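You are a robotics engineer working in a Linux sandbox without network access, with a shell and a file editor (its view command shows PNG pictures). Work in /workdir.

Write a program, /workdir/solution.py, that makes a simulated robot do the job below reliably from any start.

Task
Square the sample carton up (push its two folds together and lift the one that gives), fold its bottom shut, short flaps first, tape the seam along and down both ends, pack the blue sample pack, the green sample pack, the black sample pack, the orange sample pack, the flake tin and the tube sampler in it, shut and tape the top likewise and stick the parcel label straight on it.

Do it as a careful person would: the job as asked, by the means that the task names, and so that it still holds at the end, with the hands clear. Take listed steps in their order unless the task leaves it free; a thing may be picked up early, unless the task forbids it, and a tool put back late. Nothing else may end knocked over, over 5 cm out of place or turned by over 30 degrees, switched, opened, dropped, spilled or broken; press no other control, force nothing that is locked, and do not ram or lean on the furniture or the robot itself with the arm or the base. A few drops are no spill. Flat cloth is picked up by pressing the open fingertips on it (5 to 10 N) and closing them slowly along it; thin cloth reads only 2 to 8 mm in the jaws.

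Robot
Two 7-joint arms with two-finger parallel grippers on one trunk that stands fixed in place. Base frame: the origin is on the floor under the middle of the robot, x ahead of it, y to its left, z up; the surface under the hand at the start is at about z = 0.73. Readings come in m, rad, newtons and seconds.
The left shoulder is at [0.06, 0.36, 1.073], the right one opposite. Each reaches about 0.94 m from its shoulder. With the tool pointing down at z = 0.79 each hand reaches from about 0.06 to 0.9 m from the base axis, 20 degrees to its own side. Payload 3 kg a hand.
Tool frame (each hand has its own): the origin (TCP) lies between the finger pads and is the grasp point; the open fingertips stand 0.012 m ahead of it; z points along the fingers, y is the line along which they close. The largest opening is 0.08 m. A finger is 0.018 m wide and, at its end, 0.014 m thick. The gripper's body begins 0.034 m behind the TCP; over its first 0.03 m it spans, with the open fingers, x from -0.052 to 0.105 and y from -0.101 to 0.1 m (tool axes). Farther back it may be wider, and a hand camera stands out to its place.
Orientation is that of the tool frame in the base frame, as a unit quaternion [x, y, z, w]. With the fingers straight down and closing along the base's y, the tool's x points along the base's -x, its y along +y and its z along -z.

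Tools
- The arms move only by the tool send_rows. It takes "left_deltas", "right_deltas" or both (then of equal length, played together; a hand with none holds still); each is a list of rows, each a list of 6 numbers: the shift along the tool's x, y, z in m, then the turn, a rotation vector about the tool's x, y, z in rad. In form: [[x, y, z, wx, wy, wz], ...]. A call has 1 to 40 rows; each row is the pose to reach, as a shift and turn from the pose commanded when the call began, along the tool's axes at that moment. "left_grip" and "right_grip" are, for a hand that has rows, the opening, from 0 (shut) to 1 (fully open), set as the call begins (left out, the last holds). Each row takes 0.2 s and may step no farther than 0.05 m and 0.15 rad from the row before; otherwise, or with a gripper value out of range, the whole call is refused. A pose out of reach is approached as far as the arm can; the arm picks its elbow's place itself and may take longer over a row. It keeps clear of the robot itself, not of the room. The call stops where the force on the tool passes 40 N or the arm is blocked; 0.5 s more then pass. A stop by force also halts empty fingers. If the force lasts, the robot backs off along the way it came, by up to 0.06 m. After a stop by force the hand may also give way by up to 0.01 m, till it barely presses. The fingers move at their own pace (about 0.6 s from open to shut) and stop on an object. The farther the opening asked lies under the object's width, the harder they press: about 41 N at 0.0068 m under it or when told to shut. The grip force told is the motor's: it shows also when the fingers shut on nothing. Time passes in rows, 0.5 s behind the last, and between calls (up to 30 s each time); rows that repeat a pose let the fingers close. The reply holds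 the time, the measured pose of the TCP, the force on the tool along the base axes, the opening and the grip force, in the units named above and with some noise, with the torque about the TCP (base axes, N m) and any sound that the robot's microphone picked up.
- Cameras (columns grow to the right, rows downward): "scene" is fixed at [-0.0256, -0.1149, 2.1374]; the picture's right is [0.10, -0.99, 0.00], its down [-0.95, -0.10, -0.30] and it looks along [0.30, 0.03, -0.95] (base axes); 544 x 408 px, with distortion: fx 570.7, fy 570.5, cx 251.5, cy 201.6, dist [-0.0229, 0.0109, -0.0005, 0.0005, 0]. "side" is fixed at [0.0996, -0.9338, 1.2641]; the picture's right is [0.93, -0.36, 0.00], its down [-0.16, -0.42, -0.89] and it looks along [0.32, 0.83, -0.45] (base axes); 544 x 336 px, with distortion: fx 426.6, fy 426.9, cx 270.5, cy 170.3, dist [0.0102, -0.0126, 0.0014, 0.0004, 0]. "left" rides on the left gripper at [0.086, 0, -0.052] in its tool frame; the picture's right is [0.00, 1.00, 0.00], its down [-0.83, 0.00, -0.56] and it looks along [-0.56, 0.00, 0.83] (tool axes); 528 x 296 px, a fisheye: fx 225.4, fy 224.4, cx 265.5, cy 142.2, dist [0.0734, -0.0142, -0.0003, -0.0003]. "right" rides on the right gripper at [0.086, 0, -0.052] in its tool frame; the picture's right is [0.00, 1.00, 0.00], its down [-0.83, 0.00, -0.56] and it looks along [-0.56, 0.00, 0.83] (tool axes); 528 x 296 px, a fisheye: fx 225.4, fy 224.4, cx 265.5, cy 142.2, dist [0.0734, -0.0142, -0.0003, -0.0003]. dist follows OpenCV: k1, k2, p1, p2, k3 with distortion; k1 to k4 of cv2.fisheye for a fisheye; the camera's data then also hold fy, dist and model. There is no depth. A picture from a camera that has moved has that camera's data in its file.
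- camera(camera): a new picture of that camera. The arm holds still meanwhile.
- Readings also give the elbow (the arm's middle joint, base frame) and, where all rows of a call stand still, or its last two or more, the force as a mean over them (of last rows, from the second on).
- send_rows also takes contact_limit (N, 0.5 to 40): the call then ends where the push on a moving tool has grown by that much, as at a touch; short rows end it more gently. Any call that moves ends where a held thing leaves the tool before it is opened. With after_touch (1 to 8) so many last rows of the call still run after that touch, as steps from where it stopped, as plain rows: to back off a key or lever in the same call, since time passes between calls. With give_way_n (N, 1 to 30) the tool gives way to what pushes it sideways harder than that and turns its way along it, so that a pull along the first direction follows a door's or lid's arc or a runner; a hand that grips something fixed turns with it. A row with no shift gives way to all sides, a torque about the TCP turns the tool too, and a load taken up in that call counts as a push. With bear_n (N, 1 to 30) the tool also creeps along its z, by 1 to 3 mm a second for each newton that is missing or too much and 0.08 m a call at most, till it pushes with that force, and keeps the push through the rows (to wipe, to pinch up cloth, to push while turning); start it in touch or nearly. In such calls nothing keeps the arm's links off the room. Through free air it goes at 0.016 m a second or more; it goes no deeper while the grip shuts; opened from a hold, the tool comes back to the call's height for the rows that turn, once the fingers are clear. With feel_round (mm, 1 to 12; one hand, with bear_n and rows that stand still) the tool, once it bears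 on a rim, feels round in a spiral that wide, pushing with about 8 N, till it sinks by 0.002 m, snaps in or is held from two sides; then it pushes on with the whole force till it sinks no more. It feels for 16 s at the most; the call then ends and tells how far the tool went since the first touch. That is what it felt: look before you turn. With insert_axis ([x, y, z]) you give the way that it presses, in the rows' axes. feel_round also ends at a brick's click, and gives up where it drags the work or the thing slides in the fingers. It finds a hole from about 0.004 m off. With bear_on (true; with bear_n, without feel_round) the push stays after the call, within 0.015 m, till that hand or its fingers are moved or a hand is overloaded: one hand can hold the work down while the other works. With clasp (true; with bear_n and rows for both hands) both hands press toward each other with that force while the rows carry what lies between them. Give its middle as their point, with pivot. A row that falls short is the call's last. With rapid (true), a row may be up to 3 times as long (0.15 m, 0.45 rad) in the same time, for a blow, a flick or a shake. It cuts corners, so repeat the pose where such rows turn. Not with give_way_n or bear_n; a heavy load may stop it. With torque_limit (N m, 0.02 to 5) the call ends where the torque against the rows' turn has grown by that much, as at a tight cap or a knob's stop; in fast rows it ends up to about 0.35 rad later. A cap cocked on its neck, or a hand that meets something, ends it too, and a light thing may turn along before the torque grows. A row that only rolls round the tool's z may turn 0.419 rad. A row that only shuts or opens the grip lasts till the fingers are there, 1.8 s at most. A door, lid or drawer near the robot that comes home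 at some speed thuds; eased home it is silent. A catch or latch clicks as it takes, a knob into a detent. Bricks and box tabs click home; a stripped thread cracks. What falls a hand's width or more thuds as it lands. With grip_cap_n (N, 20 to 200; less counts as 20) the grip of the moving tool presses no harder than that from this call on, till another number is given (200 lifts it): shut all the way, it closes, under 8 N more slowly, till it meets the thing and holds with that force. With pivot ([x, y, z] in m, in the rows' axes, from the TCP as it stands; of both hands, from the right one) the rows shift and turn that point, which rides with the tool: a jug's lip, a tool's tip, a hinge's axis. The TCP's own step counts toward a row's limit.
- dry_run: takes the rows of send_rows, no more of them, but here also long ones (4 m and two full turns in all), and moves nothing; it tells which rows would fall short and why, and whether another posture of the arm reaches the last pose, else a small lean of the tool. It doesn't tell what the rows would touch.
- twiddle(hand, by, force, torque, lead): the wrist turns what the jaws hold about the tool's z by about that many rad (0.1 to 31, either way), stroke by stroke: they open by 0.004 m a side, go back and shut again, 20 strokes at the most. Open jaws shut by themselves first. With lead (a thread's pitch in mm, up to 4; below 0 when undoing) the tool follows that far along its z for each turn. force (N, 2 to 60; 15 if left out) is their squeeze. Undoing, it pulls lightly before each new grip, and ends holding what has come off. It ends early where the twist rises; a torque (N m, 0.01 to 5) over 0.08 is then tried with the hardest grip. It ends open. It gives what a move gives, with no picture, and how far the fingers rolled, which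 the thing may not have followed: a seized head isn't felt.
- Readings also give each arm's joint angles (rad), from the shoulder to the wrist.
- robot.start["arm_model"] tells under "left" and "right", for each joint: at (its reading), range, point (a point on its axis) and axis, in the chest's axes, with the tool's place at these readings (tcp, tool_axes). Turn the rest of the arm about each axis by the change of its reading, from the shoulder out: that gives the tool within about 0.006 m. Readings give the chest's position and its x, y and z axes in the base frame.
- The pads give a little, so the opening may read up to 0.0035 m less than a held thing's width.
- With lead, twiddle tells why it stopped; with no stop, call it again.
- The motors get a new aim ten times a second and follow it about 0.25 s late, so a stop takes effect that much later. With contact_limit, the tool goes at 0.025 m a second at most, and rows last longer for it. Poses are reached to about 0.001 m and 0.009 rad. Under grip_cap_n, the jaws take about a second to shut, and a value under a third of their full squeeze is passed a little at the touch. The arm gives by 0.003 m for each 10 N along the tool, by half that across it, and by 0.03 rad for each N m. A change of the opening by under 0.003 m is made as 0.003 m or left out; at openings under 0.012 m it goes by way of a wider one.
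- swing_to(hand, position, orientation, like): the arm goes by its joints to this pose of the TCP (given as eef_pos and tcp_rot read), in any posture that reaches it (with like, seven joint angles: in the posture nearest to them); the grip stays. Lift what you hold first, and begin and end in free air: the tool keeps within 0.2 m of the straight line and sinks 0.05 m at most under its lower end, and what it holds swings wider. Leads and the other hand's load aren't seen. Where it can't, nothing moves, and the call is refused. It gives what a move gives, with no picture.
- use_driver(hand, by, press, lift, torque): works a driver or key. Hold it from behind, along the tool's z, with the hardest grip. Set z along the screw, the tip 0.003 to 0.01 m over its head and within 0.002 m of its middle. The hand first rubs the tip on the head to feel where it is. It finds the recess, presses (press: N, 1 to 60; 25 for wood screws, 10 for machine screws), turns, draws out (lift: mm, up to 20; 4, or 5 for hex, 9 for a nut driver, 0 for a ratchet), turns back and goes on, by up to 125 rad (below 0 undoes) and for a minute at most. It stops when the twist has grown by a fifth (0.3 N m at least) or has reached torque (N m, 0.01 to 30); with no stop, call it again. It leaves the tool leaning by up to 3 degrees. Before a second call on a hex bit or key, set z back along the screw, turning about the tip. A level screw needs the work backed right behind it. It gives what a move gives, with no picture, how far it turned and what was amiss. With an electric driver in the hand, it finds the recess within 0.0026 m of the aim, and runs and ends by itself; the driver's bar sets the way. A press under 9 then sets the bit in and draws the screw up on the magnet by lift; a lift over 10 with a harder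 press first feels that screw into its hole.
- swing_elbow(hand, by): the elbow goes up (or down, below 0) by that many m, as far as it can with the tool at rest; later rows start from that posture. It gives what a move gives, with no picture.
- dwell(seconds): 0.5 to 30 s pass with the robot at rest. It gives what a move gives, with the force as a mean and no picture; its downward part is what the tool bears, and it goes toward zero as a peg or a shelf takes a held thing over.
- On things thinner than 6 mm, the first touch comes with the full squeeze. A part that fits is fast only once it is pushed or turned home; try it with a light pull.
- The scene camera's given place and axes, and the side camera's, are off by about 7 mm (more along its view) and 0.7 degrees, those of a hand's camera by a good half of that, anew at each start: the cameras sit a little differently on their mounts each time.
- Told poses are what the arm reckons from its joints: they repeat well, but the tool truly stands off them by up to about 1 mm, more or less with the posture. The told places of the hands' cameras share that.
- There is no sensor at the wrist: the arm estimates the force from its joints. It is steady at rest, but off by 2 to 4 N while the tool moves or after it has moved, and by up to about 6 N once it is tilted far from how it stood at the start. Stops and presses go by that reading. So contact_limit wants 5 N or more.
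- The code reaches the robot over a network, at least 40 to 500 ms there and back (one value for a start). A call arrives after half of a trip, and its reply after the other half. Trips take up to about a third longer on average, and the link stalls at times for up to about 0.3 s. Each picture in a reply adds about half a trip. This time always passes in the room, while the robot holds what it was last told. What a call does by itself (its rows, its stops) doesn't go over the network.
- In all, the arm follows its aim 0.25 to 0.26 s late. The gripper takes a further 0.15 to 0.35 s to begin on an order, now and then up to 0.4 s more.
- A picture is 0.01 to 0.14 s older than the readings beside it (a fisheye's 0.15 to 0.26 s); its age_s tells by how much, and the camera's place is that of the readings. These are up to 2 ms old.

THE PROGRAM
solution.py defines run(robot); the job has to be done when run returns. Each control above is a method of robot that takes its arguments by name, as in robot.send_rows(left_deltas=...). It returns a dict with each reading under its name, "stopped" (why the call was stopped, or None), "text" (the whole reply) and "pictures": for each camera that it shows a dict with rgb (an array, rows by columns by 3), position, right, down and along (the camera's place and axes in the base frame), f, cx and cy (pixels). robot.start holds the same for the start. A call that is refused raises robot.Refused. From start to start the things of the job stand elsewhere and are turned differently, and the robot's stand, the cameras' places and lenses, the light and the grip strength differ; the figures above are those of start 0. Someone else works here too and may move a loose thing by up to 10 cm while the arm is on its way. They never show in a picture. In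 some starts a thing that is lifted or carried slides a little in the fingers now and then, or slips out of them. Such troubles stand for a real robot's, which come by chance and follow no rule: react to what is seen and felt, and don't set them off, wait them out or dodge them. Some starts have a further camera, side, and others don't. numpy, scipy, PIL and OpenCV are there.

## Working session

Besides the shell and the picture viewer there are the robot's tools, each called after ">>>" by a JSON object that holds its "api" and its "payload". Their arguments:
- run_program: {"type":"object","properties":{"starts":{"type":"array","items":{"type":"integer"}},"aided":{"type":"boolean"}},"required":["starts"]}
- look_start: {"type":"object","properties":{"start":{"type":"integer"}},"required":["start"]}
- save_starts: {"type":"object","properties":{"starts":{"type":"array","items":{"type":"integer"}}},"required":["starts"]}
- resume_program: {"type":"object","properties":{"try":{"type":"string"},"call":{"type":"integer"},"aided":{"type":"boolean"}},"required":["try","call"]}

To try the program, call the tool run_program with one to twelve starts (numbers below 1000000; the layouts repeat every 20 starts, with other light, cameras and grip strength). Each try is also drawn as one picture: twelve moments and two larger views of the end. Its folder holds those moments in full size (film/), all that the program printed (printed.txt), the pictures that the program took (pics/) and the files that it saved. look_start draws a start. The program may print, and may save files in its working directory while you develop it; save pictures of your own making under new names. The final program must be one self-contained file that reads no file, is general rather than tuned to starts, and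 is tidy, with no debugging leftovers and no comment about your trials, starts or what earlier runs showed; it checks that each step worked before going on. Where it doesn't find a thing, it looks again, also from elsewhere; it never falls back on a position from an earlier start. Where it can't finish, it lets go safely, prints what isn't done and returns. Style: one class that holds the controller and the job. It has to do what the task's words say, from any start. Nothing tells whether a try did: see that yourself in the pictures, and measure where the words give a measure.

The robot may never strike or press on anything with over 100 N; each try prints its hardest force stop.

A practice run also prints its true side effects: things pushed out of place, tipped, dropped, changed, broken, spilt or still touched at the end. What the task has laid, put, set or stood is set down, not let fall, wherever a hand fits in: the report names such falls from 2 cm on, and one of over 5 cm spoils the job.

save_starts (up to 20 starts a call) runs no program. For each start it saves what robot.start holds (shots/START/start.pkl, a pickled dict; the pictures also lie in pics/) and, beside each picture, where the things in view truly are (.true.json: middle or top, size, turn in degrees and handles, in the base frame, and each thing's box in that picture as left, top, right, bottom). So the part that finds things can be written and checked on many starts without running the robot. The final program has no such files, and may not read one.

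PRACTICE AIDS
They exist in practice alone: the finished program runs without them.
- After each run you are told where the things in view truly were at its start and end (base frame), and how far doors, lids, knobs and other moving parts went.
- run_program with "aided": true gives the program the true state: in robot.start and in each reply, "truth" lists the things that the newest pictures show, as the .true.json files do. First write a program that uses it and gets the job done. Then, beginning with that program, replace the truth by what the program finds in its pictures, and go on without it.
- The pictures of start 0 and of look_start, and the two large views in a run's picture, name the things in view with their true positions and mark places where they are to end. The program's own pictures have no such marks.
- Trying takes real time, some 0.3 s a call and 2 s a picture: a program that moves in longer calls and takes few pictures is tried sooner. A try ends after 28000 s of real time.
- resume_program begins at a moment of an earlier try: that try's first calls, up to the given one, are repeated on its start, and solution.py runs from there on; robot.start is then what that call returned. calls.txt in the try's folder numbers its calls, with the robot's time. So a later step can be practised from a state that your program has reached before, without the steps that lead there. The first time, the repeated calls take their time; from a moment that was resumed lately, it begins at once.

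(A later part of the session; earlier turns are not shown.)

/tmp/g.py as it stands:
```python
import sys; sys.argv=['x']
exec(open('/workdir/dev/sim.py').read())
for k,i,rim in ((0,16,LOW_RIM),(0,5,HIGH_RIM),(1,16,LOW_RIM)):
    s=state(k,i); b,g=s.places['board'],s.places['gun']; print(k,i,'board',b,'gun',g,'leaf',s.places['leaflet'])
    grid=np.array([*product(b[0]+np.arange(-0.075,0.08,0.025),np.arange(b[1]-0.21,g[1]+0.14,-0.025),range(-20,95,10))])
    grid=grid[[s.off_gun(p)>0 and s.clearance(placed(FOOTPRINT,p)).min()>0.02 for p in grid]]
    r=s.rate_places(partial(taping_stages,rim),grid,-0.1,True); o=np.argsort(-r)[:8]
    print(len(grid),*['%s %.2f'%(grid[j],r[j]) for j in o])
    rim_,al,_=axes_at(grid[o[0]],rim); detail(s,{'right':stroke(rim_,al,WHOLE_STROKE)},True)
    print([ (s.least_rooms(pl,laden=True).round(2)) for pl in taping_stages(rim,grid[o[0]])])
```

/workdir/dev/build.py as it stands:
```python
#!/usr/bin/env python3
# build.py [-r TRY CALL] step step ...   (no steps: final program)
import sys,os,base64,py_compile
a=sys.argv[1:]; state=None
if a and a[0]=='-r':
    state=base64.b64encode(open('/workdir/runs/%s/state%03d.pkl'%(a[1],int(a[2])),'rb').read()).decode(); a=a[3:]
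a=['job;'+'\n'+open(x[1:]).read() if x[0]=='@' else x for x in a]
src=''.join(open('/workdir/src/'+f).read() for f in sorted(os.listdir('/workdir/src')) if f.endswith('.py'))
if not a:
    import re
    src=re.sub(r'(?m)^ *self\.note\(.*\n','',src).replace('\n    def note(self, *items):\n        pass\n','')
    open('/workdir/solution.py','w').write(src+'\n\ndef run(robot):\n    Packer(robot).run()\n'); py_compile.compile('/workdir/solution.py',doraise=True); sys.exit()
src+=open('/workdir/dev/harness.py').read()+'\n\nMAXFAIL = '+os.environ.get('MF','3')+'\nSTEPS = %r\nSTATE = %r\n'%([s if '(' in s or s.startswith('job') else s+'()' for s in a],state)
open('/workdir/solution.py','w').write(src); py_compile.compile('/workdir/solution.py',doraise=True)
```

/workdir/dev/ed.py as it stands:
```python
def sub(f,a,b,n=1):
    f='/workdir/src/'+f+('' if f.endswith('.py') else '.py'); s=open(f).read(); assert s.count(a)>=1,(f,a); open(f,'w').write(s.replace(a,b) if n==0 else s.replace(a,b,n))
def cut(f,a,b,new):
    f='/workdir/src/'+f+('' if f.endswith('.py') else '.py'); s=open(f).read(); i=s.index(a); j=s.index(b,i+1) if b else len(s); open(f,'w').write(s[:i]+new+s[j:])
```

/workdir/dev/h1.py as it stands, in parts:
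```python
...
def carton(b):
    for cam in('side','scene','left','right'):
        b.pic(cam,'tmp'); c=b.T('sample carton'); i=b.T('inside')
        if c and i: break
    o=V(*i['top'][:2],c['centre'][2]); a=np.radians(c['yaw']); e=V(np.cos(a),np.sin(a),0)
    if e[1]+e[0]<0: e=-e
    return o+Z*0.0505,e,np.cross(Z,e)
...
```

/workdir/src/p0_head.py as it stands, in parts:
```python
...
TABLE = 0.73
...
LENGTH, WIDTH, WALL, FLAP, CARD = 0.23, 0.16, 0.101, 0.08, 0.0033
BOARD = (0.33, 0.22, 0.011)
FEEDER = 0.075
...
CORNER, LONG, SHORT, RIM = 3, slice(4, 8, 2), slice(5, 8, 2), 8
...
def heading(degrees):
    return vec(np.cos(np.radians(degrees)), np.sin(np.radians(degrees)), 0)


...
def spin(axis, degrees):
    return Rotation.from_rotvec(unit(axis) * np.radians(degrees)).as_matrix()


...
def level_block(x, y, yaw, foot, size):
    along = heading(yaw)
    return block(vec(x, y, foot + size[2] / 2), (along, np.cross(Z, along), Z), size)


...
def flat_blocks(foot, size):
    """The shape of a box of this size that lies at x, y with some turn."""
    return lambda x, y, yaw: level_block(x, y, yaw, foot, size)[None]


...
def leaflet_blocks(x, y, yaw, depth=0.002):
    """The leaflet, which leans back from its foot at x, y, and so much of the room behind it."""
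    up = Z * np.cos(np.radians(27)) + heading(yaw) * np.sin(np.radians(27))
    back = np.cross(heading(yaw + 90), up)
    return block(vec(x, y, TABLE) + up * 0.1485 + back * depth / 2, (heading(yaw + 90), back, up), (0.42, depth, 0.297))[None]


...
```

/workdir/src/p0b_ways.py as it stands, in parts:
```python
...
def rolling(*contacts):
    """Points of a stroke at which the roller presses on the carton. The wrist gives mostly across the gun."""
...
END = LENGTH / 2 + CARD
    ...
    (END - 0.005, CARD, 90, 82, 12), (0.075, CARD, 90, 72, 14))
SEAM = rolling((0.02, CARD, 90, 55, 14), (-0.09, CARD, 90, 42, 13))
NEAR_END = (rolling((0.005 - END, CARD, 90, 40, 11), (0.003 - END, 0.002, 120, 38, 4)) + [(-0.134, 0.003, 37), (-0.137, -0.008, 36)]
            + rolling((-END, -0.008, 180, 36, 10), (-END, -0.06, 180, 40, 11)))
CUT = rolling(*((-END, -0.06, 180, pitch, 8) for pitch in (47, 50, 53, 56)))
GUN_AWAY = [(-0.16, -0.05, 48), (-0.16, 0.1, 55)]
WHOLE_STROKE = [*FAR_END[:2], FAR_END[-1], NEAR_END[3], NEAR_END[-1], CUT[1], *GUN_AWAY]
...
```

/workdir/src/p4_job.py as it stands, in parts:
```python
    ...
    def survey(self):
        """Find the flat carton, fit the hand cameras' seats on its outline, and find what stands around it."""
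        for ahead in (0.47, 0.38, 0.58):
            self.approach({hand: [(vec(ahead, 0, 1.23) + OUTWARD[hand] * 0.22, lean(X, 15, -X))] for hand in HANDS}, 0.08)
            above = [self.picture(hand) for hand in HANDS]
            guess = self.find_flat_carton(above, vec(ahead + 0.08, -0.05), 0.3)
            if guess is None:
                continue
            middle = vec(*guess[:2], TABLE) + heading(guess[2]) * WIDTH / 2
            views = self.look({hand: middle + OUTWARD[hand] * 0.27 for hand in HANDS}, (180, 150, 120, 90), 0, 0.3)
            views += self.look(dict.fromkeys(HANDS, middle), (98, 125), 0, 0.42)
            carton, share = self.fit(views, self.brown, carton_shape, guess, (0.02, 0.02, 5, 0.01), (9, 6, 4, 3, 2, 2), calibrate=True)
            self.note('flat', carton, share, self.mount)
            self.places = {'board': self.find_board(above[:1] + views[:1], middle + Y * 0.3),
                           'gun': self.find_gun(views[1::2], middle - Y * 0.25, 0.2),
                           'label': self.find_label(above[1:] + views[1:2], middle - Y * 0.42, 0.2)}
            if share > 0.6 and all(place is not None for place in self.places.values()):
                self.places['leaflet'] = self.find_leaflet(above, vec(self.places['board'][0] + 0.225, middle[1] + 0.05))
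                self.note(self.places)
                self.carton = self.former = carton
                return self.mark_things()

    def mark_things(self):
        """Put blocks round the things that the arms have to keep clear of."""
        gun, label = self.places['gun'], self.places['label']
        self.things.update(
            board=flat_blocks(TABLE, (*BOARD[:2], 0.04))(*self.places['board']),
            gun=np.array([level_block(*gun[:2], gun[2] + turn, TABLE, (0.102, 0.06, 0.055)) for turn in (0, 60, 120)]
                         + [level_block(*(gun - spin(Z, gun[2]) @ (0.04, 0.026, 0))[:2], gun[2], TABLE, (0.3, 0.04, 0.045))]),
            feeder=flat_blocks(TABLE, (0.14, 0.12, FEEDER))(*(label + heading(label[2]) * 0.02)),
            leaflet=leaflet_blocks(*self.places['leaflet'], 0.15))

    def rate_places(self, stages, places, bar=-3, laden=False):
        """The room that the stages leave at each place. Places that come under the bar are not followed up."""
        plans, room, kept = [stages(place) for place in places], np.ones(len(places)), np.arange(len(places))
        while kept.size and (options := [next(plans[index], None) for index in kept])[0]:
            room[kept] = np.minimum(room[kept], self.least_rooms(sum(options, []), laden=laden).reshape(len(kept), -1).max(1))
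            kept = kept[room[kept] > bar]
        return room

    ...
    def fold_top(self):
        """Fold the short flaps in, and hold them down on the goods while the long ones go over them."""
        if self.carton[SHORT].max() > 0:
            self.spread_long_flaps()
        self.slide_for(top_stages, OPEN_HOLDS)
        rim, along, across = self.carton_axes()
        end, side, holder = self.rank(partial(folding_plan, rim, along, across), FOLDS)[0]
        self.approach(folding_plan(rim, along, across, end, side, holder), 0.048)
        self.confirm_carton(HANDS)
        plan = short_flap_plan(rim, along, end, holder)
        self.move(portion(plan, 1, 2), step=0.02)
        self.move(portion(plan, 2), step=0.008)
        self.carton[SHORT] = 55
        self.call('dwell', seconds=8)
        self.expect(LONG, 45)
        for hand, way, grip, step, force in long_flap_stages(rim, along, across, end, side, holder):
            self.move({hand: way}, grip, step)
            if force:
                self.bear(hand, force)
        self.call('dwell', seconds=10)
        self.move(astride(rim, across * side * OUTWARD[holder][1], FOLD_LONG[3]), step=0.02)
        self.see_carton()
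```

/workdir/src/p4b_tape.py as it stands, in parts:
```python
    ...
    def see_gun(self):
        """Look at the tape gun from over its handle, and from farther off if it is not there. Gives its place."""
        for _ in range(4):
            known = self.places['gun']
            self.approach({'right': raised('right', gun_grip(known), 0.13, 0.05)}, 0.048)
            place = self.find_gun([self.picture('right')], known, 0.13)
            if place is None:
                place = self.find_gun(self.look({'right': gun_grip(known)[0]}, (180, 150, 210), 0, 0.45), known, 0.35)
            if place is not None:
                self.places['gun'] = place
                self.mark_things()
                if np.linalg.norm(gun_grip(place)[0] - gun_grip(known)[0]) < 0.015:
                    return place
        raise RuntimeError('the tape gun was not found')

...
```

```bash
cd /workdir; cat > /tmp/e7.py <<'EOF'
exec(open('/workdir/dev/ed.py').read())
cut('p0b_ways.py',"SEAM = rolling(","CUT = rolling","""SEAM = rolling((0.02, CARD, 90, 57, 14), (-0.09, CARD, 90, 46, 13))
NEAR_END = (rolling((0.005 - END, CARD, 90, 44, 11), (0.003 - END, 0.002, 120, 43, 4)) + [(-0.133, 0.003, 43), (-0.135, -0.008, 42)]
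            + rolling((-END, -0.008, 180, 42, 10), (-END, -0.06, 180, 38, 11)))
""")
sub('p0b_ways.py',"GUN_AWAY = [(-0.16, -0.05, 48), (-0.16, 0.1, 55)]","GUN_AWAY = [(-0.15, -0.05, 48), (-0.155, 0.1, 55)]")
cut('p4_job.py',"                self.carton = self.former = carton\n","    def rate_places(",'''                self.carton = self.former = carton
                return self.mark_things()

    def mark_things(self):
        """Put blocks round the things that the arms have to keep clear of."""
        label = self.places['label']
        self.things.update(board=flat_blocks(TABLE, (*BOARD[:2], 0.04))(*self.places['board']),
                           feeder=flat_blocks(TABLE, (0.14, 0.12, FEEDER))(*(label + heading(label[2]) * 0.02)),
                           leaflet=leaflet_blocks(*self.places['leaflet'], 0.15))
        self.mark_gun()

    def mark_gun(self):
        gun = self.places['gun']
        roll = [level_block(*gun[:2], gun[2] + turn, TABLE, (0.102, 0.06, 0.055)) for turn in (0, 60, 120)]
        self.things['gun'] = np.array([*roll, level_block(*(gun - spin(Z, gun[2]) @ (0.04, 0.026, 0))[:2], gun[2], TABLE, (0.3, 0.04, 0.045))])

''')
sub('p4b_tape.py',"self.mark_things()","self.mark_gun()",0)
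sub('p4_job.py','''        if self.carton[SHORT].max() > 0:
''','''        self.things['board'] = flat_blocks(TABLE, BOARD)(*self.places['board'])
        if self.carton[SHORT].max() > 0:
''')
EOF
python3 /tmp/e7.py; sed -i "s/s=state(k,i); b,g/s=state(k,i); s.things.update({'board':flat_blocks(TABLE,BOARD)(*s.places['board'])} if i>10 else {}); b,g/" /tmp/g.py; python3 /tmp/g.py
```

```text
0 16 board [ 0.384  0.244 -1.   ] gun [ 0.428 -0.33   3.   ] leaf [ 0.618 -0.046  8.   ]
315 [ 0.409 -0.066 30.   ] 0.15 [ 0.409 -0.016 30.   ] 0.12 [ 0.409 -0.041 30.   ] 0.12 [ 0.359 -0.041 70.   ] 0.11 [ 0.359 -0.066 70.   ] 0.09 [ 0.359 -0.091 70.   ] 0.06 [ 0.359 -0.041 60.   ] 0.05 [ 0.334 -0.091 70.   ] 0.03
   right 0.15 1.00q7/g0:99 1.00q2/h16:2 1.00q4/g1:77 0.15q4/g1:64 0.39q4/g1:19 0.54q4/g1:14 0.27q4/g1:20 0.17q4/g1:168
[array([0.15]), array([0.36, 0.36, 0.36, 0.36, 0.36]), array([0.12, 0.15, 0.15, 0.15])]
0 5 board [ 0.384  0.244 -1.   ] gun [ 0.398 -0.35   3.   ] leaf [ 0.618 -0.046  8.   ]
305 [ 0.409 -0.041 40.   ] 0.43 [ 0.434 -0.066 30.   ] 0.28 [ 0.434 -0.041 30.   ] 0.25 [ 0.459 -0.091 30.   ] 0.20 [  0.434   0.009 -10.   ] 0.19 [ 0.434 -0.066 40.   ] 0.18 [ 0.434 -0.091 30.   ] 0.17 [ 0.459 -0.066 30.   ] 0.12
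   right 0.43 1.00q7/g0:146 1.00q2/h16:15 1.00q4/h16:148 0.59q4/g1:141 0.68q4/g1:96 0.87q4/g1:92 0.61q4/g1:98 0.90q4/g1:246
[array([0.43]), array([0.3 , 0.68, 0.41, 0.41, 0.27]), array([0.33, 0.3 , 0.42, 0.42])]
1 16 board [ 0.433  0.26  -0.105] gun [ 0.506 -0.307  6.165] leaf [ 0.629  0.067 -1.713]
288 [ 0.383 -0.025 40.   ] 0.26 [ 0.383 -0.025 60.   ] 0.23 [ 0.358 -0.025 60.   ] 0.23 [ 0.383 -0.05  60.   ] 0.21 [0.408 0.05  0.   ] 0.13 [ 0.383 -0.025 50.   ] 0.11 [ 0.408 -0.075 30.   ] 0.10 [ 0.358 -0.075 70.   ] 0.07
   right 0.26 1.00q7/h16:95 1.00q2/h16:-1 1.00q4/g1:77 0.45q4/g1:64 0.66q4/g1:19 0.81q4/g1:14 0.55q4/g1:20 0.50q4/g1:168
[array([0.26]), array([0.26, 0.26, 0.26, 0.26, 0.26]), array([ 0.02, -0.28,  0.34,  0.34])]
```

```bash
cd /workdir; time python3 dev/sim.py 0 9 2>&1 | cut -c1-300; MF=6 python3 dev/build.py 0-19
```

```text
## 0 ok cpu 66 slides 5
  6: rank 0.07 free_gun<take_gun<tape_seam; joint 1 r4 close_on_gun<take_gun<tape_seam; thing -6 rh0-feeder put_gun_back<tape_seam
  7: LOW place [ 0.434 -0.091 20.   ] 0.29
  17: LOW place [ 0.409 -0.066 30.   ] 0.17; rank 0.10 begin<work<work; rank 0.12 lean_on<tape_seam; joint 1 r4 close_on_gun<take_gun<tape_seam; thing -6 rh0-feeder put_gun_back<tape_seam
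## 9 ok cpu 150 slides 6
real	2m30.961s
user	3m34.354s
sys	0m1.477s
```

>>> {"api": "run_program", "payload": {"starts": [40,41,42,43,44,45,46,47,50,52,53,58], "aided": true}}

```text
start 40: the program ran to its end; ended at 1341 s after 628 calls; force stops 1, the hardest at 40 N; side effects: wj carton back top is still touched; wj carton front top is still touched; wj gun is still touched; picture: runs/081_start40/film.png
truly, at the start (base frame, m): sample carton middle [0.381, 0.001, 0.732], turned -91.0 degrees; sample pack middle [0.251, 0.193, 0.752], turned -1.0 degrees; sample carton inside top [0.336, 0.002, 0.813], turned -91.0 degrees; sample pack middle [0.339, 0.192, 0.752], turned -1.0 degrees; sample pack middle [0.427, 0.191, 0.752], turned -1.0 degrees; sample pack middle [0.515, 0.19, 0.752], turned -1.0 degrees; flake tin middle [0.304, 0.314, 0.753], turned -91.0 degrees; tube sampler middle [0.454, 0.313, 0.757], turned -91.0 degrees; parcel label middle [0.423, -0.515, 0.805], turned -90.0 degrees; carton leaflet middle [0.714, -0.033, 0.863], turned -82.0 degrees; sample carton back top flap middle [0.47, -0.16, 0.741], turned to 0.0 degrees (shut 90.0, open 0.0); sample carton front top flap middle [0.472, 0.0, 0.732], turned to 0.0 degrees (shut 90.0, open 0.0); sample board middle [0.384, 0.244, 0.735], turned -91.0 degrees; sample carton left top flap middle [0.469, 0.035, 0.738], turned to 0.0 degrees (shut 90.0, open 0.0); sample carton back wall middle [0.378, -0.159, 0.741], turned to 178.0 degrees (shut 90.0, open 0.0); sample carton right wall middle [0.378, -0.194, 0.735], turned to 2.0 degrees (shut 90.0, open 0.0)
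truly, at the end (base frame, m): sample carton middle [0.28, -0.019, 0.782], turned 70.0 degrees; sample pack middle [0.374, 0.001, 0.749], turned -106.0 degrees; sample carton inside top [0.357, -0.046, 0.738], turned 70.0 degrees; sample pack middle [0.349, -0.078, 0.748], turned -109.0 degrees; sample pack middle [0.379, 0.005, 0.772], turned -109.0 degrees; sample pack middle [0.348, -0.074, 0.771], turned 68.0 degrees; flake tin middle [0.373, -0.004, 0.795], turned -109.0 degrees; tube sampler middle [0.344, -0.07, 0.799], turned -110.0 degrees; parcel label middle [0.423, -0.515, 0.805], turned -90.0 degrees; sample carton left top flap middle [0.332, -0.117, 0.829], turned to 90.0 degrees (shut 90.0, open 0.0); red tape gun middle [0.388, 0.04, 0.996], turned 70.0 degrees; sample carton left wall middle [0.318, -0.156, 0.782], turned to 89.6 degrees (shut 90.0, open 0.0); sample carton front top flap middle [0.319, -0.032, 0.833], turned to 90.3 degrees (shut 90.0, open 0.0); sample carton back top flap middle [0.396, -0.059, 0.833], turned to 90.3 degrees (shut 90.0, open 0.0); sample carton left bottom flap middle [0.332, -0.117, 0.735], turned to 89.7 degrees (shut 90.0, open 0.0); sample carton back wall middle [0.435, -0.073, 0.782], turned to 90.4 degrees (shut 90.0, open 0.0)
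truly, parts that move: sample carton back top flap turns from 90 (shut) to 0 (open) degrees: 0 at the start, -101.8 to 90.5 on the way, 90.3 at the end; sample carton front top flap turns from 90 (shut) to 0 (open) degrees: 0 at the start, -102.7 to 90.3 on the way, 90.3 at the end; sample carton left top flap turns from 90 (shut) to 0 (open) degrees: 0 at the start, -99.1 to 94 on the way, 90 at the end; sample carton back wall turns from 90 (shut) to 0 (open) degrees: 178 at the start, 45 to 178 on the way, 90.4 at the end; sample carton right wall turns from 90 (shut) to 0 (open) degrees: 2 at the start, 2 to 135.1 on the way, 89.6 at the end; sample carton left wall turns from 90 (shut) to 0 (open) degrees: 2 at the start, 2 to 135.1 on the way, 89.6 at the end; sample carton left bottom flap turns from 90 (shut) to 0 (open) degrees: 0 at the start, 0 to 134.1 on the way, 89.7 at the end; sample carton right bottom flap turns from 90 (shut) to 0 (open) degrees: -0 at the start, -0 to 132.6 on the way, 89.7 at the end
Trouble in squaring the carton up: something lies beside a fold
Trouble in packing the blue sample pack: a pose was out of reach
Trouble in packing the flake tin: stopped in row 4 (left hand): the held thing left the tool; the commanded pose is now the measured one
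Trouble in packing the flake tin: stopped in row 6 (left hand): the held thing left the tool; the commanded pose is now the measured one
Trouble in taping the top: a pose was out of reach
Trouble in taping the top: a pose was out of reach
Trouble in taping the top: a pose was out of reach
CRASH SystemExit('too many troubles') [('attempt', 1897), ('attempt', 1865), ('back_off', 1901)]
FAILED 17 taping the top call 628

start 41: the program ran to its end; ended at 805 s after 354 calls; force stops 1, the hardest at 40 N; side effects: none; picture: runs/081_start41/film.png
truly, at the start (base frame, m): sample carton middle [0.449, 0.003, 0.732], turned -93.0 degrees; sample pack middle [0.306, 0.204, 0.752], turned 0.0 degrees; sample carton inside top [0.405, 0.005, 0.813], turned -93.0 degrees; sample pack middle [0.394, 0.203, 0.752], turned 0.0 degrees; sample pack middle [0.482, 0.203, 0.752], turned 0.0 degrees; sample pack middle [0.57, 0.203, 0.752], turned 0.0 degrees; flake tin middle [0.358, 0.326, 0.753], turned -90.0 degrees; tube sampler middle [0.508, 0.325, 0.757], turned -90.0 degrees; parcel label middle [0.391, -0.509, 0.805], turned -98.0 degrees; sample board middle [0.438, 0.255, 0.735], turned -90.0 degrees; muslin middle [0.613, 0.49, 0.752], its own corners [[0.62, 0.526, 0.731], [0.713, 0.522, 0.75], [0.549, 0.49, 0.772], [0.479, 0.506, 0.735]], 20% lying open; sample carton back top flap middle [0.533, -0.161, 0.741], turned to 0.0 degrees (shut 90.0, open 0.0); carton leaflet middle [0.722, 0.063, 0.863], turned -91.0 degrees; sample carton front top flap middle [0.54, -0.002, 0.732], turned to 0.0 degrees (shut 90.0, open 0.0); sample carton back wall middle [0.441, -0.157, 0.741], turned to 178.0 degrees (shut 90.0, open 0.0); red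 tape gun middle [0.447, -0.342, 0.759], turned 4.0 degrees
truly, at the end (base frame, m): sample carton middle [0.362, 0.028, 0.861], turned -140.0 degrees; sample pack middle [0.306, 0.204, 0.752], turned 0.0 degrees; sample carton inside top [0.414, -0.034, 0.906], turned -140.0 degrees; sample pack middle [0.394, 0.203, 0.752], turned 0.0 degrees; sample pack middle [0.482, 0.203, 0.752], turned 0.0 degrees; sample pack middle [0.57, 0.203, 0.752], turned 0.0 degrees; flake tin middle [0.358, 0.326, 0.753], turned -90.0 degrees; tube sampler middle [0.508, 0.325, 0.757], turned -90.0 degrees; parcel label middle [0.39, -0.509, 0.805], turned -97.0 degrees; sample carton right bottom flap middle [0.355, -0.084, 0.908], turned to 90.0 degrees (shut 90.0, open 0.0); sample carton front bottom flap middle [0.388, -0.003, 0.912], turned to 90.3 degrees (shut 90.0, open 0.0); sample carton back bottom flap middle [0.439, -0.067, 0.912], turned to 90.1 degrees (shut 90.0, open 0.0); sample carton left bottom flap middle [0.472, 0.014, 0.908], turned to 90.0 degrees (shut 90.0, open 0.0); sample carton right wall middle [0.324, -0.11, 0.861], turned to 89.4 degrees (shut 90.0, open 0.0); sample carton back wall middle [0.465, -0.098, 0.861], turned to 90.6 degrees (shut 90.0, open 0.0); sample carton left wall middle [0.503, 0.04, 0.861], turned to 89.4 degrees (shut 90.0, open 0.0)
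truly, parts that move: sample carton back top flap turns from 90 (shut) to 0 (open) degrees: 0 at the start, -0.5 to 2 on the way, -0.5 at the end; sample carton front top flap turns from 90 (shut) to 0 (open) degrees: 0 at the start, -0.3 to 0.4 on the way, -0.3 at the end; sample carton back wall turns from 90 (shut) to 0 (open) degrees: 178 at the start, 45 to 178 on the way, 90.6 at the end; sample carton left wall turns from 90 (shut) to 0 (open) degrees: 2 at the start, 2 to 135 on the way, 89.4 at the end; sample carton left bottom flap turns from 90 (shut) to 0 (open) degrees: 0 at the start, 0 to 133.4 on the way, 90 at the end; sample carton left top flap turns from 90 (shut) to 0 (open) degrees: 0 at the start, 0 to 0 on the way, -0 at the end; sample carton right bottom flap turns from 90 (shut) to 0 (open) degrees: -0 at the start, -0 to 132.9 on the way, 90 at the end; sample carton back bottom flap turns from 90 (shut) to 0 (open) degrees: 0 at the start, -103.3 to 90.3 on the way, 90.1 at the end
Trouble in squaring the carton up: something lies beside a fold
Trouble in taping the bottom: the tape gun was not caught
FAILED 6 taping the bottom call 354

start 42: the program ran to its end; ended at 588 s after 245 calls; force stops 0; side effects: none; picture: runs/081_start42/film.png
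truly, at the start (base frame, m): sample carton middle [0.38, 0.0, 0.732], turned -90.0 degrees; sample pack middle [0.266, 0.194, 0.752], turned 2.0 degrees; sample carton inside top [0.335, 0.0, 0.813], turned -90.0 degrees; sample pack middle [0.354, 0.197, 0.752], turned 2.0 degrees; sample pack middle [0.442, 0.201, 0.752], turned 2.0 degrees; sample pack middle [0.53, 0.204, 0.752], turned 2.0 degrees; flake tin middle [0.313, 0.318, 0.753], turned -88.0 degrees; tube sampler middle [0.463, 0.324, 0.757], turned -88.0 degrees; parcel label middle [0.447, -0.512, 0.805], turned -93.0 degrees; sample board middle [0.396, 0.251, 0.735], turned -88.0 degrees; muslin middle [0.563, 0.49, 0.752], its own corners [[0.57, 0.526, 0.731], [0.663, 0.522, 0.75], [0.499, 0.49, 0.772], [0.429, 0.506, 0.735]], 20% lying open; sample carton back top flap middle [0.471, -0.16, 0.741], turned to 0.0 degrees (shut 90.0, open 0.0); sample carton back wall middle [0.38, -0.16, 0.741], turned to 178.0 degrees (shut 90.0, open 0.0); carton leaflet middle [0.716, 0.093, 0.863], turned -99.0 degrees; sample carton front top flap middle [0.471, 0.0, 0.732], turned to 0.0 degrees (shut 90.0, open 0.0); sample carton left top flap middle [0.467, 0.035, 0.738], turned to 0.0 degrees (shut 90.0, open 0.0)
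truly, at the end (base frame, m): sample pack middle [0.264, 0.198, 0.752], turned 1.0 degrees; sample carton inside top [0.307, -0.005, 0.814], turned -90.0 degrees; sample pack middle [0.352, 0.2, 0.752], turned 1.0 degrees; sample pack middle [0.44, 0.203, 0.752], turned 1.0 degrees; sample pack middle [0.528, 0.205, 0.752], turned 1.0 degrees; flake tin middle [0.313, 0.321, 0.753], turned -88.0 degrees; tube sampler middle [0.463, 0.325, 0.757], turned -88.0 degrees; parcel label middle [0.447, -0.512, 0.805], turned -93.0 degrees; sample carton left top flap middle [0.439, 0.03, 0.738], turned to 0.3 degrees (shut 90.0, open 0.0); sample carton back top flap middle [0.442, -0.165, 0.741], turned to 0.5 degrees (shut 90.0, open 0.0); sample carton back wall middle [0.351, -0.165, 0.741], turned to 178.0 degrees (shut 90.0, open 0.0); sample carton left wall middle [0.351, 0.03, 0.738], turned to 2.0 degrees (shut 90.0, open 0.0); sample carton front top flap middle [0.443, -0.005, 0.732], turned to 0.0 degrees (shut 90.0, open 0.0); red tape gun middle [0.39, -0.342, 0.759], turned 3.0 degrees; sample carton left bottom flap middle [0.264, 0.03, 0.738], turned to 0.3 degrees (shut 90.0, open 0.0); sample carton back bottom flap middle [0.26, -0.165, 0.741], turned to 0.5 degrees (shut 90.0, open 0.0)
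truly, parts that move: sample carton back top flap turns from 90 (shut) to 0 (open) degrees: 0 at the start, 0 to 0.6 on the way, 0.5 at the end; sample carton back wall turns from 90 (shut) to 0 (open) degrees: 178 at the start, 178 to 178 on the way, 178 at the end; sample carton front top flap turns from 90 (shut) to 0 (open) degrees: 0 at the start, 0 to 0 on the way, 0 at the end; sample carton left top flap turns from 90 (shut) to 0 (open) degrees: 0 at the start, 0 to 0.3 on the way, 0.3 at the end; sample carton left wall turns from 90 (shut) to 0 (open) degrees: 2 at the start, 2 to 2 on the way, 2 at the end; sample carton left bottom flap turns from 90 (shut) to 0 (open) degrees: 0 at the start, 0 to 0.3 on the way, 0.3 at the end; sample carton right wall turns from 90 (shut) to 0 (open) degrees: 2 at the start, 2 to 2 on the way, 2 at the end; sample carton right bottom flap turns from 90 (shut) to 0 (open) degrees: -0 at the start, -0.1 to -0 on the way, -0.1 at the end
Trouble in squaring the carton up: something lies beside a fold
Trouble in squaring the carton up: something lies beside a fold
Trouble in squaring the carton up: something lies beside a fold
Trouble in squaring the carton up: something lies beside a fold
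FAILED 1 squaring the carton up call 245

start 43: the program ran to its end; ended at 1213 s after 506 calls; force stops 0; side effects: none; picture: runs/081_start43/film.png
truly, at the start (base frame, m): sample carton middle [0.492, 0.034, 0.732], turned -91.0 degrees; sample pack middle [0.345, 0.264, 0.752], turned -3.0 degrees; sample carton inside top [0.447, 0.034, 0.813], turned -91.0 degrees; sample pack middle [0.433, 0.26, 0.752], turned -3.0 degrees; sample pack middle [0.521, 0.256, 0.752], turned -3.0 degrees; sample pack middle [0.609, 0.252, 0.752], turned -3.0 degrees; flake tin middle [0.403, 0.383, 0.753], turned -93.0 degrees; tube sampler middle [0.552, 0.376, 0.757], turned -93.0 degrees; parcel label middle [0.504, -0.466, 0.805], turned -87.0 degrees; sample board middle [0.479, 0.31, 0.735], turned -93.0 degrees; carton leaflet middle [0.828, 0.098, 0.863], turned -97.0 degrees; sample carton back top flap middle [0.582, -0.127, 0.741], turned to 0.0 degrees (shut 90.0, open 0.0); sample carton front top flap middle [0.583, 0.033, 0.732], turned to 0.0 degrees (shut 90.0, open 0.0); sample carton left top flap middle [0.58, 0.068, 0.738], turned to 0.0 degrees (shut 90.0, open 0.0); muslin middle [0.663, 0.54, 0.752], its own corners [[0.67, 0.576, 0.731], [0.763, 0.572, 0.75], [0.599, 0.54, 0.772], [0.529, 0.556, 0.735]], 20% lying open; sample carton back wall middle [0.491, -0.126, 0.741], turned to 178.0 degrees (shut 90.0, open 0.0)
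truly, at the end (base frame, m): sample carton middle [0.516, 0.079, 0.782], turned -9.0 degrees; sample pack middle [0.558, -0.008, 0.749], turned -9.0 degrees; sample carton inside top [0.503, -0.002, 0.738], turned -9.0 degrees; sample pack middle [0.467, 0.008, 0.748], turned -9.0 degrees; sample pack middle [0.547, -0.008, 0.772], turned -10.0 degrees; sample pack middle [0.462, 0.009, 0.772], turned -9.0 degrees; flake tin middle [0.444, 0.234, 0.753], turned -140.0 degrees; tube sampler middle [0.466, 0.008, 0.799], turned 171.0 degrees; parcel label middle [0.498, -0.038, 0.835], turned 81.0 degrees; sample carton back top flap middle [0.497, -0.043, 0.833], turned to 90.1 degrees (shut 90.0, open 0.0); sample carton front top flap middle [0.51, 0.038, 0.833], turned to 90.2 degrees (shut 90.0, open 0.0); sample carton left top flap middle [0.428, 0.01, 0.829], turned to 89.9 degrees (shut 90.0, open 0.0); sample carton back wall middle [0.49, -0.083, 0.782], turned to 90.1 degrees (shut 90.0, open 0.0); sample carton right top flap middle [0.578, -0.014, 0.829], turned to 89.9 degrees (shut 90.0, open 0.0); sample carton left wall middle [0.388, 0.016, 0.782], turned to 89.9 degrees (shut 90.0, open 0.0); sample carton back bottom flap middle [0.497, -0.043, 0.732], turned to 90.0 degrees (shut 90.0, open 0.0)
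truly, parts that move: sample carton back top flap turns from 90 (shut) to 0 (open) degrees: 0 at the start, -103.4 to 90.9 on the way, 90.1 at the end; sample carton front top flap turns from 90 (shut) to 0 (open) degrees: 0 at the start, -102.2 to 90.3 on the way, 90.2 at the end; sample carton left top flap turns from 90 (shut) to 0 (open) degrees: 0 at the start, -99.3 to 99.8 on the way, 89.9 at the end; sample carton back wall turns from 90 (shut) to 0 (open) degrees: 178 at the start, 45 to 178 on the way, 90.1 at the end; sample carton left bottom flap turns from 90 (shut) to 0 (open) degrees: 0 at the start, 0 to 132.5 on the way, 89.7 at the end; sample carton left wall turns from 90 (shut) to 0 (open) degrees: 2 at the start, 2 to 135 on the way, 89.9 at the end; sample carton front bottom flap turns from 90 (shut) to 0 (open) degrees: 0 at the start, -104.3 to 90.3 on the way, 90 at the end; sample carton right wall turns from 90 (shut) to 0 (open) degrees: 2 at the start, 2 to 135 on the way, 89.9 at the end
Trouble in taping the bottom: stopped in row 11 (right hand): the held thing left the tool; the commanded pose is now the measured one
Trouble in packing the flake tin: stopped in row 7 (left hand): the held thing left the tool; the commanded pose is now the measured one
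done: call 506 t=1212

start 44: the program ran to its end; ended at 787 s after 322 calls; force stops 0; side effects: none; picture: runs/081_start44/film.png
truly, at the start (base frame, m): sample pack middle [0.309, 0.193, 0.752], turned 3.0 degrees; sample carton inside top [0.518, -0.081, 0.813], turned 178.0 degrees; sample pack middle [0.396, 0.198, 0.752], turned 3.0 degrees; sample pack middle [0.484, 0.203, 0.752], turned 3.0 degrees; sample pack middle [0.572, 0.207, 0.752], turned 3.0 degrees; flake tin middle [0.354, 0.317, 0.753], turned -87.0 degrees; tube sampler middle [0.503, 0.326, 0.757], turned -87.0 degrees; parcel label middle [0.439, -0.508, 0.805], turned -93.0 degrees; sample carton left top flap middle [0.548, -0.214, 0.738], turned to 0.0 degrees (shut 90.0, open 0.0); sample carton front top flap middle [0.513, -0.216, 0.732], turned to 0.0 degrees (shut 90.0, open 0.0); red tape gun middle [0.418, -0.323, 0.759], turned 2.0 degrees; sample board middle [0.437, 0.252, 0.735], turned -87.0 degrees; sample carton left wall middle [0.551, -0.126, 0.738], turned to 2.0 degrees (shut 90.0, open 0.0); sample carton back top flap middle [0.353, -0.211, 0.741], turned to 0.0 degrees (shut 90.0, open 0.0); sample carton back wall middle [0.356, -0.119, 0.741], turned to 178.0 degrees (shut 90.0, open 0.0); sample carton left bottom flap middle [0.554, -0.039, 0.738], turned to 0.0 degrees (shut 90.0, open 0.0)
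truly, at the end (base frame, m): sample carton middle [0.389, 0.027, 0.861], turned -140.0 degrees; sample pack middle [0.309, 0.193, 0.752], turned 3.0 degrees; sample carton inside top [0.441, -0.036, 0.906], turned -140.0 degrees; sample pack middle [0.396, 0.198, 0.752], turned 3.0 degrees; sample pack middle [0.484, 0.203, 0.752], turned 3.0 degrees; sample pack middle [0.572, 0.207, 0.752], turned 3.0 degrees; flake tin middle [0.354, 0.317, 0.753], turned -87.0 degrees; tube sampler middle [0.503, 0.326, 0.757], turned -87.0 degrees; parcel label middle [0.439, -0.508, 0.805], turned -93.0 degrees; sample carton right bottom flap middle [0.383, -0.085, 0.908], turned to 90.0 degrees (shut 90.0, open 0.0); sample carton front bottom flap middle [0.415, -0.004, 0.912], turned to 90.3 degrees (shut 90.0, open 0.0); sample carton back bottom flap middle [0.467, -0.068, 0.912], turned to 89.9 degrees (shut 90.0, open 0.0); sample carton left bottom flap middle [0.499, 0.013, 0.908], turned to 90.0 degrees (shut 90.0, open 0.0); sample carton right wall middle [0.352, -0.111, 0.861], turned to 89.8 degrees (shut 90.0, open 0.0); sample carton back wall middle [0.493, -0.099, 0.861], turned to 90.2 degrees (shut 90.0, open 0.0); sample carton left wall middle [0.531, 0.039, 0.861], turned to 89.8 degrees (shut 90.0, open 0.0)
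truly, parts that move: sample carton left top flap turns from 90 (shut) to 0 (open) degrees: 0 at the start, 0 to 0.3 on the way, 0.3 at the end; sample carton front top flap turns from 90 (shut) to 0 (open) degrees: 0 at the start, 0 to 1.3 on the way, 0.5 at the end; sample carton left wall turns from 90 (shut) to 0 (open) degrees: 2 at the start, 2 to 135 on the way, 89.8 at the end; sample carton back top flap turns from 90 (shut) to 0 (open) degrees: 0 at the start, -0.1 to 3 on the way, 0.9 at the end; sample carton back wall turns from 90 (shut) to 0 (open) degrees: 178 at the start, 45 to 178 on the way, 90.2 at the end; sample carton left bottom flap turns from 90 (shut) to 0 (open) degrees: 0 at the start, 0 to 134 on the way, 90 at the end; sample carton back bottom flap turns from 90 (shut) to 0 (open) degrees: 0 at the start, -104.6 to 90.3 on the way, 89.9 at the end; sample carton right bottom flap turns from 90 (shut) to 0 (open) degrees: -0 at the start, -0.1 to 133.7 on the way, 90 at the end
Trouble in taping the bottom: stopped in row 6 (right hand): the held thing left the tool; the commanded pose is now the measured one
Trouble in taping the bottom: stopped in row 5 (right hand): the held thing left the tool; the commanded pose is now the measured one
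FAILED 6 taping the bottom call 322

start 45: the program ran to its end; ended at 1151 s after 487 calls; force stops 2, the hardest at 40 N; side effects: none; picture: runs/081_start45/film.png
truly, at the start (base frame, m): sample carton middle [0.396, -0.05, 0.732], turned -84.0 degrees; sample pack middle [0.249, 0.154, 0.752], turned 2.0 degrees; sample carton inside top [0.352, -0.054, 0.813], turned -84.0 degrees; sample pack middle [0.337, 0.157, 0.752], turned 2.0 degrees; sample pack middle [0.425, 0.16, 0.752], turned 2.0 degrees; sample pack middle [0.513, 0.163, 0.752], turned 2.0 degrees; flake tin middle [0.297, 0.278, 0.753], turned -88.0 degrees; tube sampler middle [0.447, 0.283, 0.757], turned -88.0 degrees; parcel label middle [0.43, -0.56, 0.805], turned -88.0 degrees; carton leaflet middle [0.697, -0.02, 0.863], turned -87.0 degrees; sample carton back top flap middle [0.504, -0.199, 0.741], turned to 0.0 degrees (shut 90.0, open 0.0); sample carton front top flap middle [0.487, -0.04, 0.732], turned to 0.0 degrees (shut 90.0, open 0.0); sample carton left top flap middle [0.479, -0.006, 0.738], turned to 0.0 degrees (shut 90.0, open 0.0); sample carton back wall middle [0.413, -0.209, 0.741], turned to 178.0 degrees (shut 90.0, open 0.0); sample carton right wall middle [0.416, -0.244, 0.735], turned to 2.0 degrees (shut 90.0, open 0.0); sample carton left wall middle [0.392, -0.015, 0.738], turned to 2.0 degrees (shut 90.0, open 0.0)
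truly, at the end (base frame, m): sample carton middle [0.394, -0.005, 0.861], turned -149.0 degrees; sample pack middle [0.25, 0.154, 0.752], turned 3.0 degrees; sample carton inside top [0.436, -0.075, 0.906], turned -149.0 degrees; sample pack middle [0.338, 0.159, 0.752], turned 3.0 degrees; sample pack middle [0.426, 0.163, 0.752], turned 3.0 degrees; sample pack middle [0.514, 0.167, 0.752], turned 3.0 degrees; flake tin middle [0.296, 0.279, 0.753], turned -87.0 degrees; tube sampler middle [0.446, 0.286, 0.757], turned -87.0 degrees; parcel label middle [0.43, -0.56, 0.805], turned -88.0 degrees; sample carton right bottom flap middle [0.371, -0.115, 0.908], turned to 90.0 degrees (shut 90.0, open 0.0); sample carton front bottom flap middle [0.415, -0.04, 0.912], turned to 90.3 degrees (shut 90.0, open 0.0); sample carton back bottom flap middle [0.457, -0.111, 0.912], turned to 90.1 degrees (shut 90.0, open 0.0); sample carton left bottom flap middle [0.502, -0.036, 0.908], turned to 90.0 degrees (shut 90.0, open 0.0); sample carton right wall middle [0.336, -0.135, 0.861], turned to 89.8 degrees (shut 90.0, open 0.0); sample carton back wall middle [0.478, -0.146, 0.861], turned to 90.2 degrees (shut 90.0, open 0.0); sample carton left wall middle [0.537, -0.015, 0.861], turned to 89.8 degrees (shut 90.0, open 0.0)
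truly, parts that move: sample carton back top flap turns from 90 (shut) to 0 (open) degrees: 0 at the start, -0.9 to 1 on the way, 0.5 at the end; sample carton front top flap turns from 90 (shut) to 0 (open) degrees: 0 at the start, 0 to 0.4 on the way, 0.3 at the end; sample carton left top flap turns from 90 (shut) to 0 (open) degrees: 0 at the start, 0 to 0 on the way, 0 at the end; sample carton back wall turns from 90 (shut) to 0 (open) degrees: 178 at the start, 45 to 178 on the way, 90.2 at the end; sample carton right wall turns from 90 (shut) to 0 (open) degrees: 2 at the start, 2 to 135 on the way, 89.8 at the end; sample carton left wall turns from 90 (shut) to 0 (open) degrees: 2 at the start, 2 to 135 on the way, 89.8 at the end; sample carton right bottom flap turns from 90 (shut) to 0 (open) degrees: -0 at the start, -0 to 134 on the way, 90 at the end; sample carton left bottom flap turns from 90 (shut) to 0 (open) degrees: 0 at the start, 0 to 132.6 on the way, 90 at the end
Trouble in squaring the carton up: something lies beside a fold
Trouble in squaring the carton up: stopped in row 3 (right hand): the force on the tool passed its limit at 40 N (the readings are from after the stop); the commanded pose is now the measured one
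Trouble in squaring the carton up: something lies beside a fold
Trouble in taping the bottom: the tape did not take at the near end
CRASH SystemExit('too many misses') [('attempt', 1897), ('attempt', 1870), ('checked', 1895)]
FAILED 6 taping the bottom call 487

start 46: the program ran to its end; ended at 835 s after 391 calls; force stops 0; side effects: none; picture: runs/081_start46/film.png
truly, at the start (base frame, m): sample carton middle [0.462, -0.043, 0.732], turned -86.0 degrees; sample pack middle [0.351, 0.16, 0.752], turned 0.0 degrees; sample carton inside top [0.417, -0.046, 0.813], turned -86.0 degrees; sample pack middle [0.439, 0.16, 0.752], turned 0.0 degrees; sample pack middle [0.527, 0.16, 0.752], turned 0.0 degrees; sample pack middle [0.615, 0.16, 0.752], turned 0.0 degrees; flake tin middle [0.402, 0.282, 0.753], turned -90.0 degrees; tube sampler middle [0.552, 0.282, 0.757], turned -90.0 degrees; parcel label middle [0.527, -0.57, 0.805], turned -89.0 degrees; sample board middle [0.482, 0.212, 0.735], turned -90.0 degrees; muslin middle [0.663, 0.44, 0.752], its own corners [[0.67, 0.476, 0.731], [0.763, 0.472, 0.75], [0.599, 0.44, 0.772], [0.529, 0.456, 0.735]], 20% lying open; sample carton back top flap middle [0.564, -0.196, 0.741], turned to 0.1 degrees (shut 90.0, open 0.0); sample carton back wall middle [0.473, -0.202, 0.741], turned to 178.0 degrees (shut 90.0, open 0.0); sample carton front top flap middle [0.553, -0.036, 0.732], turned to 0.1 degrees (shut 90.0, open 0.0); sample carton back bottom flap middle [0.382, -0.209, 0.741], turned to 0.1 degrees (shut 90.0, open 0.0); sample carton left top flap middle [0.547, -0.002, 0.738], turned to 0.1 degrees (shut 90.0, open 0.0)
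truly, at the end (base frame, m): sample carton middle [0.437, 0.015, 0.861], turned -147.0 degrees; sample pack middle [0.351, 0.16, 0.752], turned 0.0 degrees; sample carton inside top [0.481, -0.053, 0.906], turned -147.0 degrees; sample pack middle [0.439, 0.16, 0.752], turned 0.0 degrees; sample pack middle [0.527, 0.16, 0.752], turned 0.0 degrees; sample pack middle [0.615, 0.16, 0.752], turned 0.0 degrees; flake tin middle [0.402, 0.282, 0.753], turned -90.0 degrees; tube sampler middle [0.552, 0.282, 0.757], turned -90.0 degrees; parcel label middle [0.527, -0.57, 0.805], turned -89.0 degrees; sample carton right bottom flap middle [0.416, -0.095, 0.908], turned to 90.0 degrees (shut 90.0, open 0.0); sample carton front bottom flap middle [0.459, -0.019, 0.912], turned to 90.3 degrees (shut 90.0, open 0.0); sample carton back bottom flap middle [0.502, -0.089, 0.912], turned to 90.1 degrees (shut 90.0, open 0.0); sample carton left bottom flap middle [0.544, -0.013, 0.908], turned to 90.0 degrees (shut 90.0, open 0.0); sample carton right wall middle [0.382, -0.117, 0.861], turned to 89.6 degrees (shut 90.0, open 0.0); sample carton back wall middle [0.524, -0.123, 0.861], turned to 90.4 degrees (shut 90.0, open 0.0); sample carton left wall middle [0.579, 0.009, 0.861], turned to 89.6 degrees (shut 90.0, open 0.0)
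truly, parts that move: sample carton back top flap turns from 90 (shut) to 0 (open) degrees: 0.1 at the start, -0.2 to 0.8 on the way, 0.1 at the end; sample carton back wall turns from 90 (shut) to 0 (open) degrees: 178 at the start, 45 to 178 on the way, 90.4 at the end; sample carton front top flap turns from 90 (shut) to 0 (open) degrees: 0.1 at the start, 0.1 to 0.5 on the way, 0.2 at the end; sample carton back bottom flap turns from 90 (shut) to 0 (open) degrees: 0.1 at the start, -104.5 to 90.3 on the way, 90.1 at the end; sample carton left top flap turns from 90 (shut) to 0 (open) degrees: 0.1 at the start, 0.1 to 0.1 on the way, 0.1 at the end; sample carton left wall turns from 90 (shut) to 0 (open) degrees: 2 at the start, 2 to 135 on the way, 89.6 at the end; sample carton left bottom flap turns from 90 (shut) to 0 (open) degrees: 0.1 at the start, 0.1 to 133.4 on the way, 90 at the end; sample carton right bottom flap turns from 90 (shut) to 0 (open) degrees: -0.1 at the start, -0.1 to 134 on the way, 90 at the end
Trouble in taping the bottom: the tape did not take at the near end
Trouble in taping the bottom: the tape did not take at the near end
Trouble in taping the bottom: the tape did not take at the near end
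FAILED 6 taping the bottom call 391

start 47: the program ran to its end; ended at 423 s after 213 calls; force stops 0; side effects: none; picture: runs/081_start47/film.png
truly, at the start (base frame, m): sample carton middle [0.489, 0.108, 0.732], turned -92.0 degrees; sample pack middle [0.313, 0.303, 0.752], turned 0.0 degrees; sample carton inside top [0.445, 0.109, 0.813], turned -92.0 degrees; sample pack middle [0.401, 0.303, 0.752], turned 0.0 degrees; sample pack middle [0.489, 0.303, 0.752], turned 0.0 degrees; sample pack middle [0.577, 0.303, 0.752], turned 0.0 degrees; flake tin middle [0.365, 0.425, 0.753], turned -90.0 degrees; tube sampler middle [0.515, 0.425, 0.757], turned -90.0 degrees; parcel label middle [0.508, -0.407, 0.805], turned -93.0 degrees; carton leaflet middle [0.751, -0.001, 0.863], turned -92.0 degrees; sample carton back top flap middle [0.575, -0.055, 0.741], turned to 0.0 degrees (shut 90.0, open 0.0); sample carton front top flap middle [0.581, 0.104, 0.732], turned to 0.0 degrees (shut 90.0, open 0.0); sample carton left top flap middle [0.578, 0.14, 0.738], turned to 0.0 degrees (shut 90.0, open 0.0); sample carton back wall middle [0.484, -0.052, 0.741], turned to 178.0 degrees (shut 90.0, open 0.0); sample carton left wall middle [0.491, 0.143, 0.738], turned to 2.0 degrees (shut 90.0, open 0.0); sample board middle [0.445, 0.355, 0.735], turned -90.0 degrees
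truly, at the end (base frame, m): sample carton middle [0.366, 0.104, 0.861], turned -141.0 degrees; sample pack middle [0.313, 0.303, 0.752], turned 0.0 degrees; sample carton inside top [0.418, 0.04, 0.906], turned -141.0 degrees; sample pack middle [0.401, 0.303, 0.752], turned 0.0 degrees; sample pack middle [0.489, 0.303, 0.752], turned 0.0 degrees; sample pack middle [0.577, 0.303, 0.752], turned 0.0 degrees; flake tin middle [0.365, 0.425, 0.753], turned -90.0 degrees; tube sampler middle [0.515, 0.425, 0.757], turned -90.0 degrees; parcel label middle [0.508, -0.407, 0.805], turned -93.0 degrees; sample carton front bottom flap middle [0.385, 0.08, 0.94], turned to 47.6 degrees (shut 90.0, open 0.0); sample carton back bottom flap middle [0.45, -0.001, 0.94], turned to 47.2 degrees (shut 90.0, open 0.0); sample carton right bottom flap middle [0.359, -0.009, 0.91], turned to 87.5 degrees (shut 90.0, open 0.0); sample carton left bottom flap middle [0.476, 0.088, 0.91], turned to 87.5 degrees (shut 90.0, open 0.0); sample carton right wall middle [0.327, -0.035, 0.861], turned to 89.3 degrees (shut 90.0, open 0.0); sample carton back wall middle [0.469, -0.024, 0.861], turned to 90.7 degrees (shut 90.0, open 0.0); sample carton left wall middle [0.508, 0.114, 0.861], turned to 89.3 degrees (shut 90.0, open 0.0)
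truly, parts that move: sample carton back top flap turns from 90 (shut) to 0 (open) degrees: 0 at the start, 0 to 1.6 on the way, 1.6 at the end; sample carton front top flap turns from 90 (shut) to 0 (open) degrees: 0 at the start, 0 to 0.9 on the way, 0.2 at the end; sample carton left top flap turns from 90 (shut) to 0 (open) degrees: 0 at the start, 0 to 0 on the way, -0 at the end; sample carton back wall turns from 90 (shut) to 0 (open) degrees: 178 at the start, 45 to 178 on the way, 90.7 at the end; sample carton left wall turns from 90 (shut) to 0 (open) degrees: 2 at the start, 2 to 135.1 on the way, 89.3 at the end; sample carton left bottom flap turns from 90 (shut) to 0 (open) degrees: 0 at the start, 0 to 133 on the way, 87.5 at the end; sample carton front bottom flap turns from 90 (shut) to 0 (open) degrees: 0 at the start, -103.7 to 90.3 on the way, 47.6 at the end; sample carton right bottom flap turns from 90 (shut) to 0 (open) degrees: -0 at the start, -0 to 134.1 on the way, 87.5 at the end
Trouble in taping the bottom: stopped in row 4 (right hand): the held thing left the tool; the commanded pose is now the measured one
Trouble in taping the bottom: stopped in row 10 (right hand): the held thing left the tool; the commanded pose is now the measured one
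Trouble in taping the bottom: the tape gun was not caught
Trouble in taping the bottom: the tape gun was not caught
FAILED 6 taping the bottom call 213

start 50: the program ran to its end; ended at 967 s after 451 calls; force stops 0; side effects: none; picture: runs/081_start50/film.png
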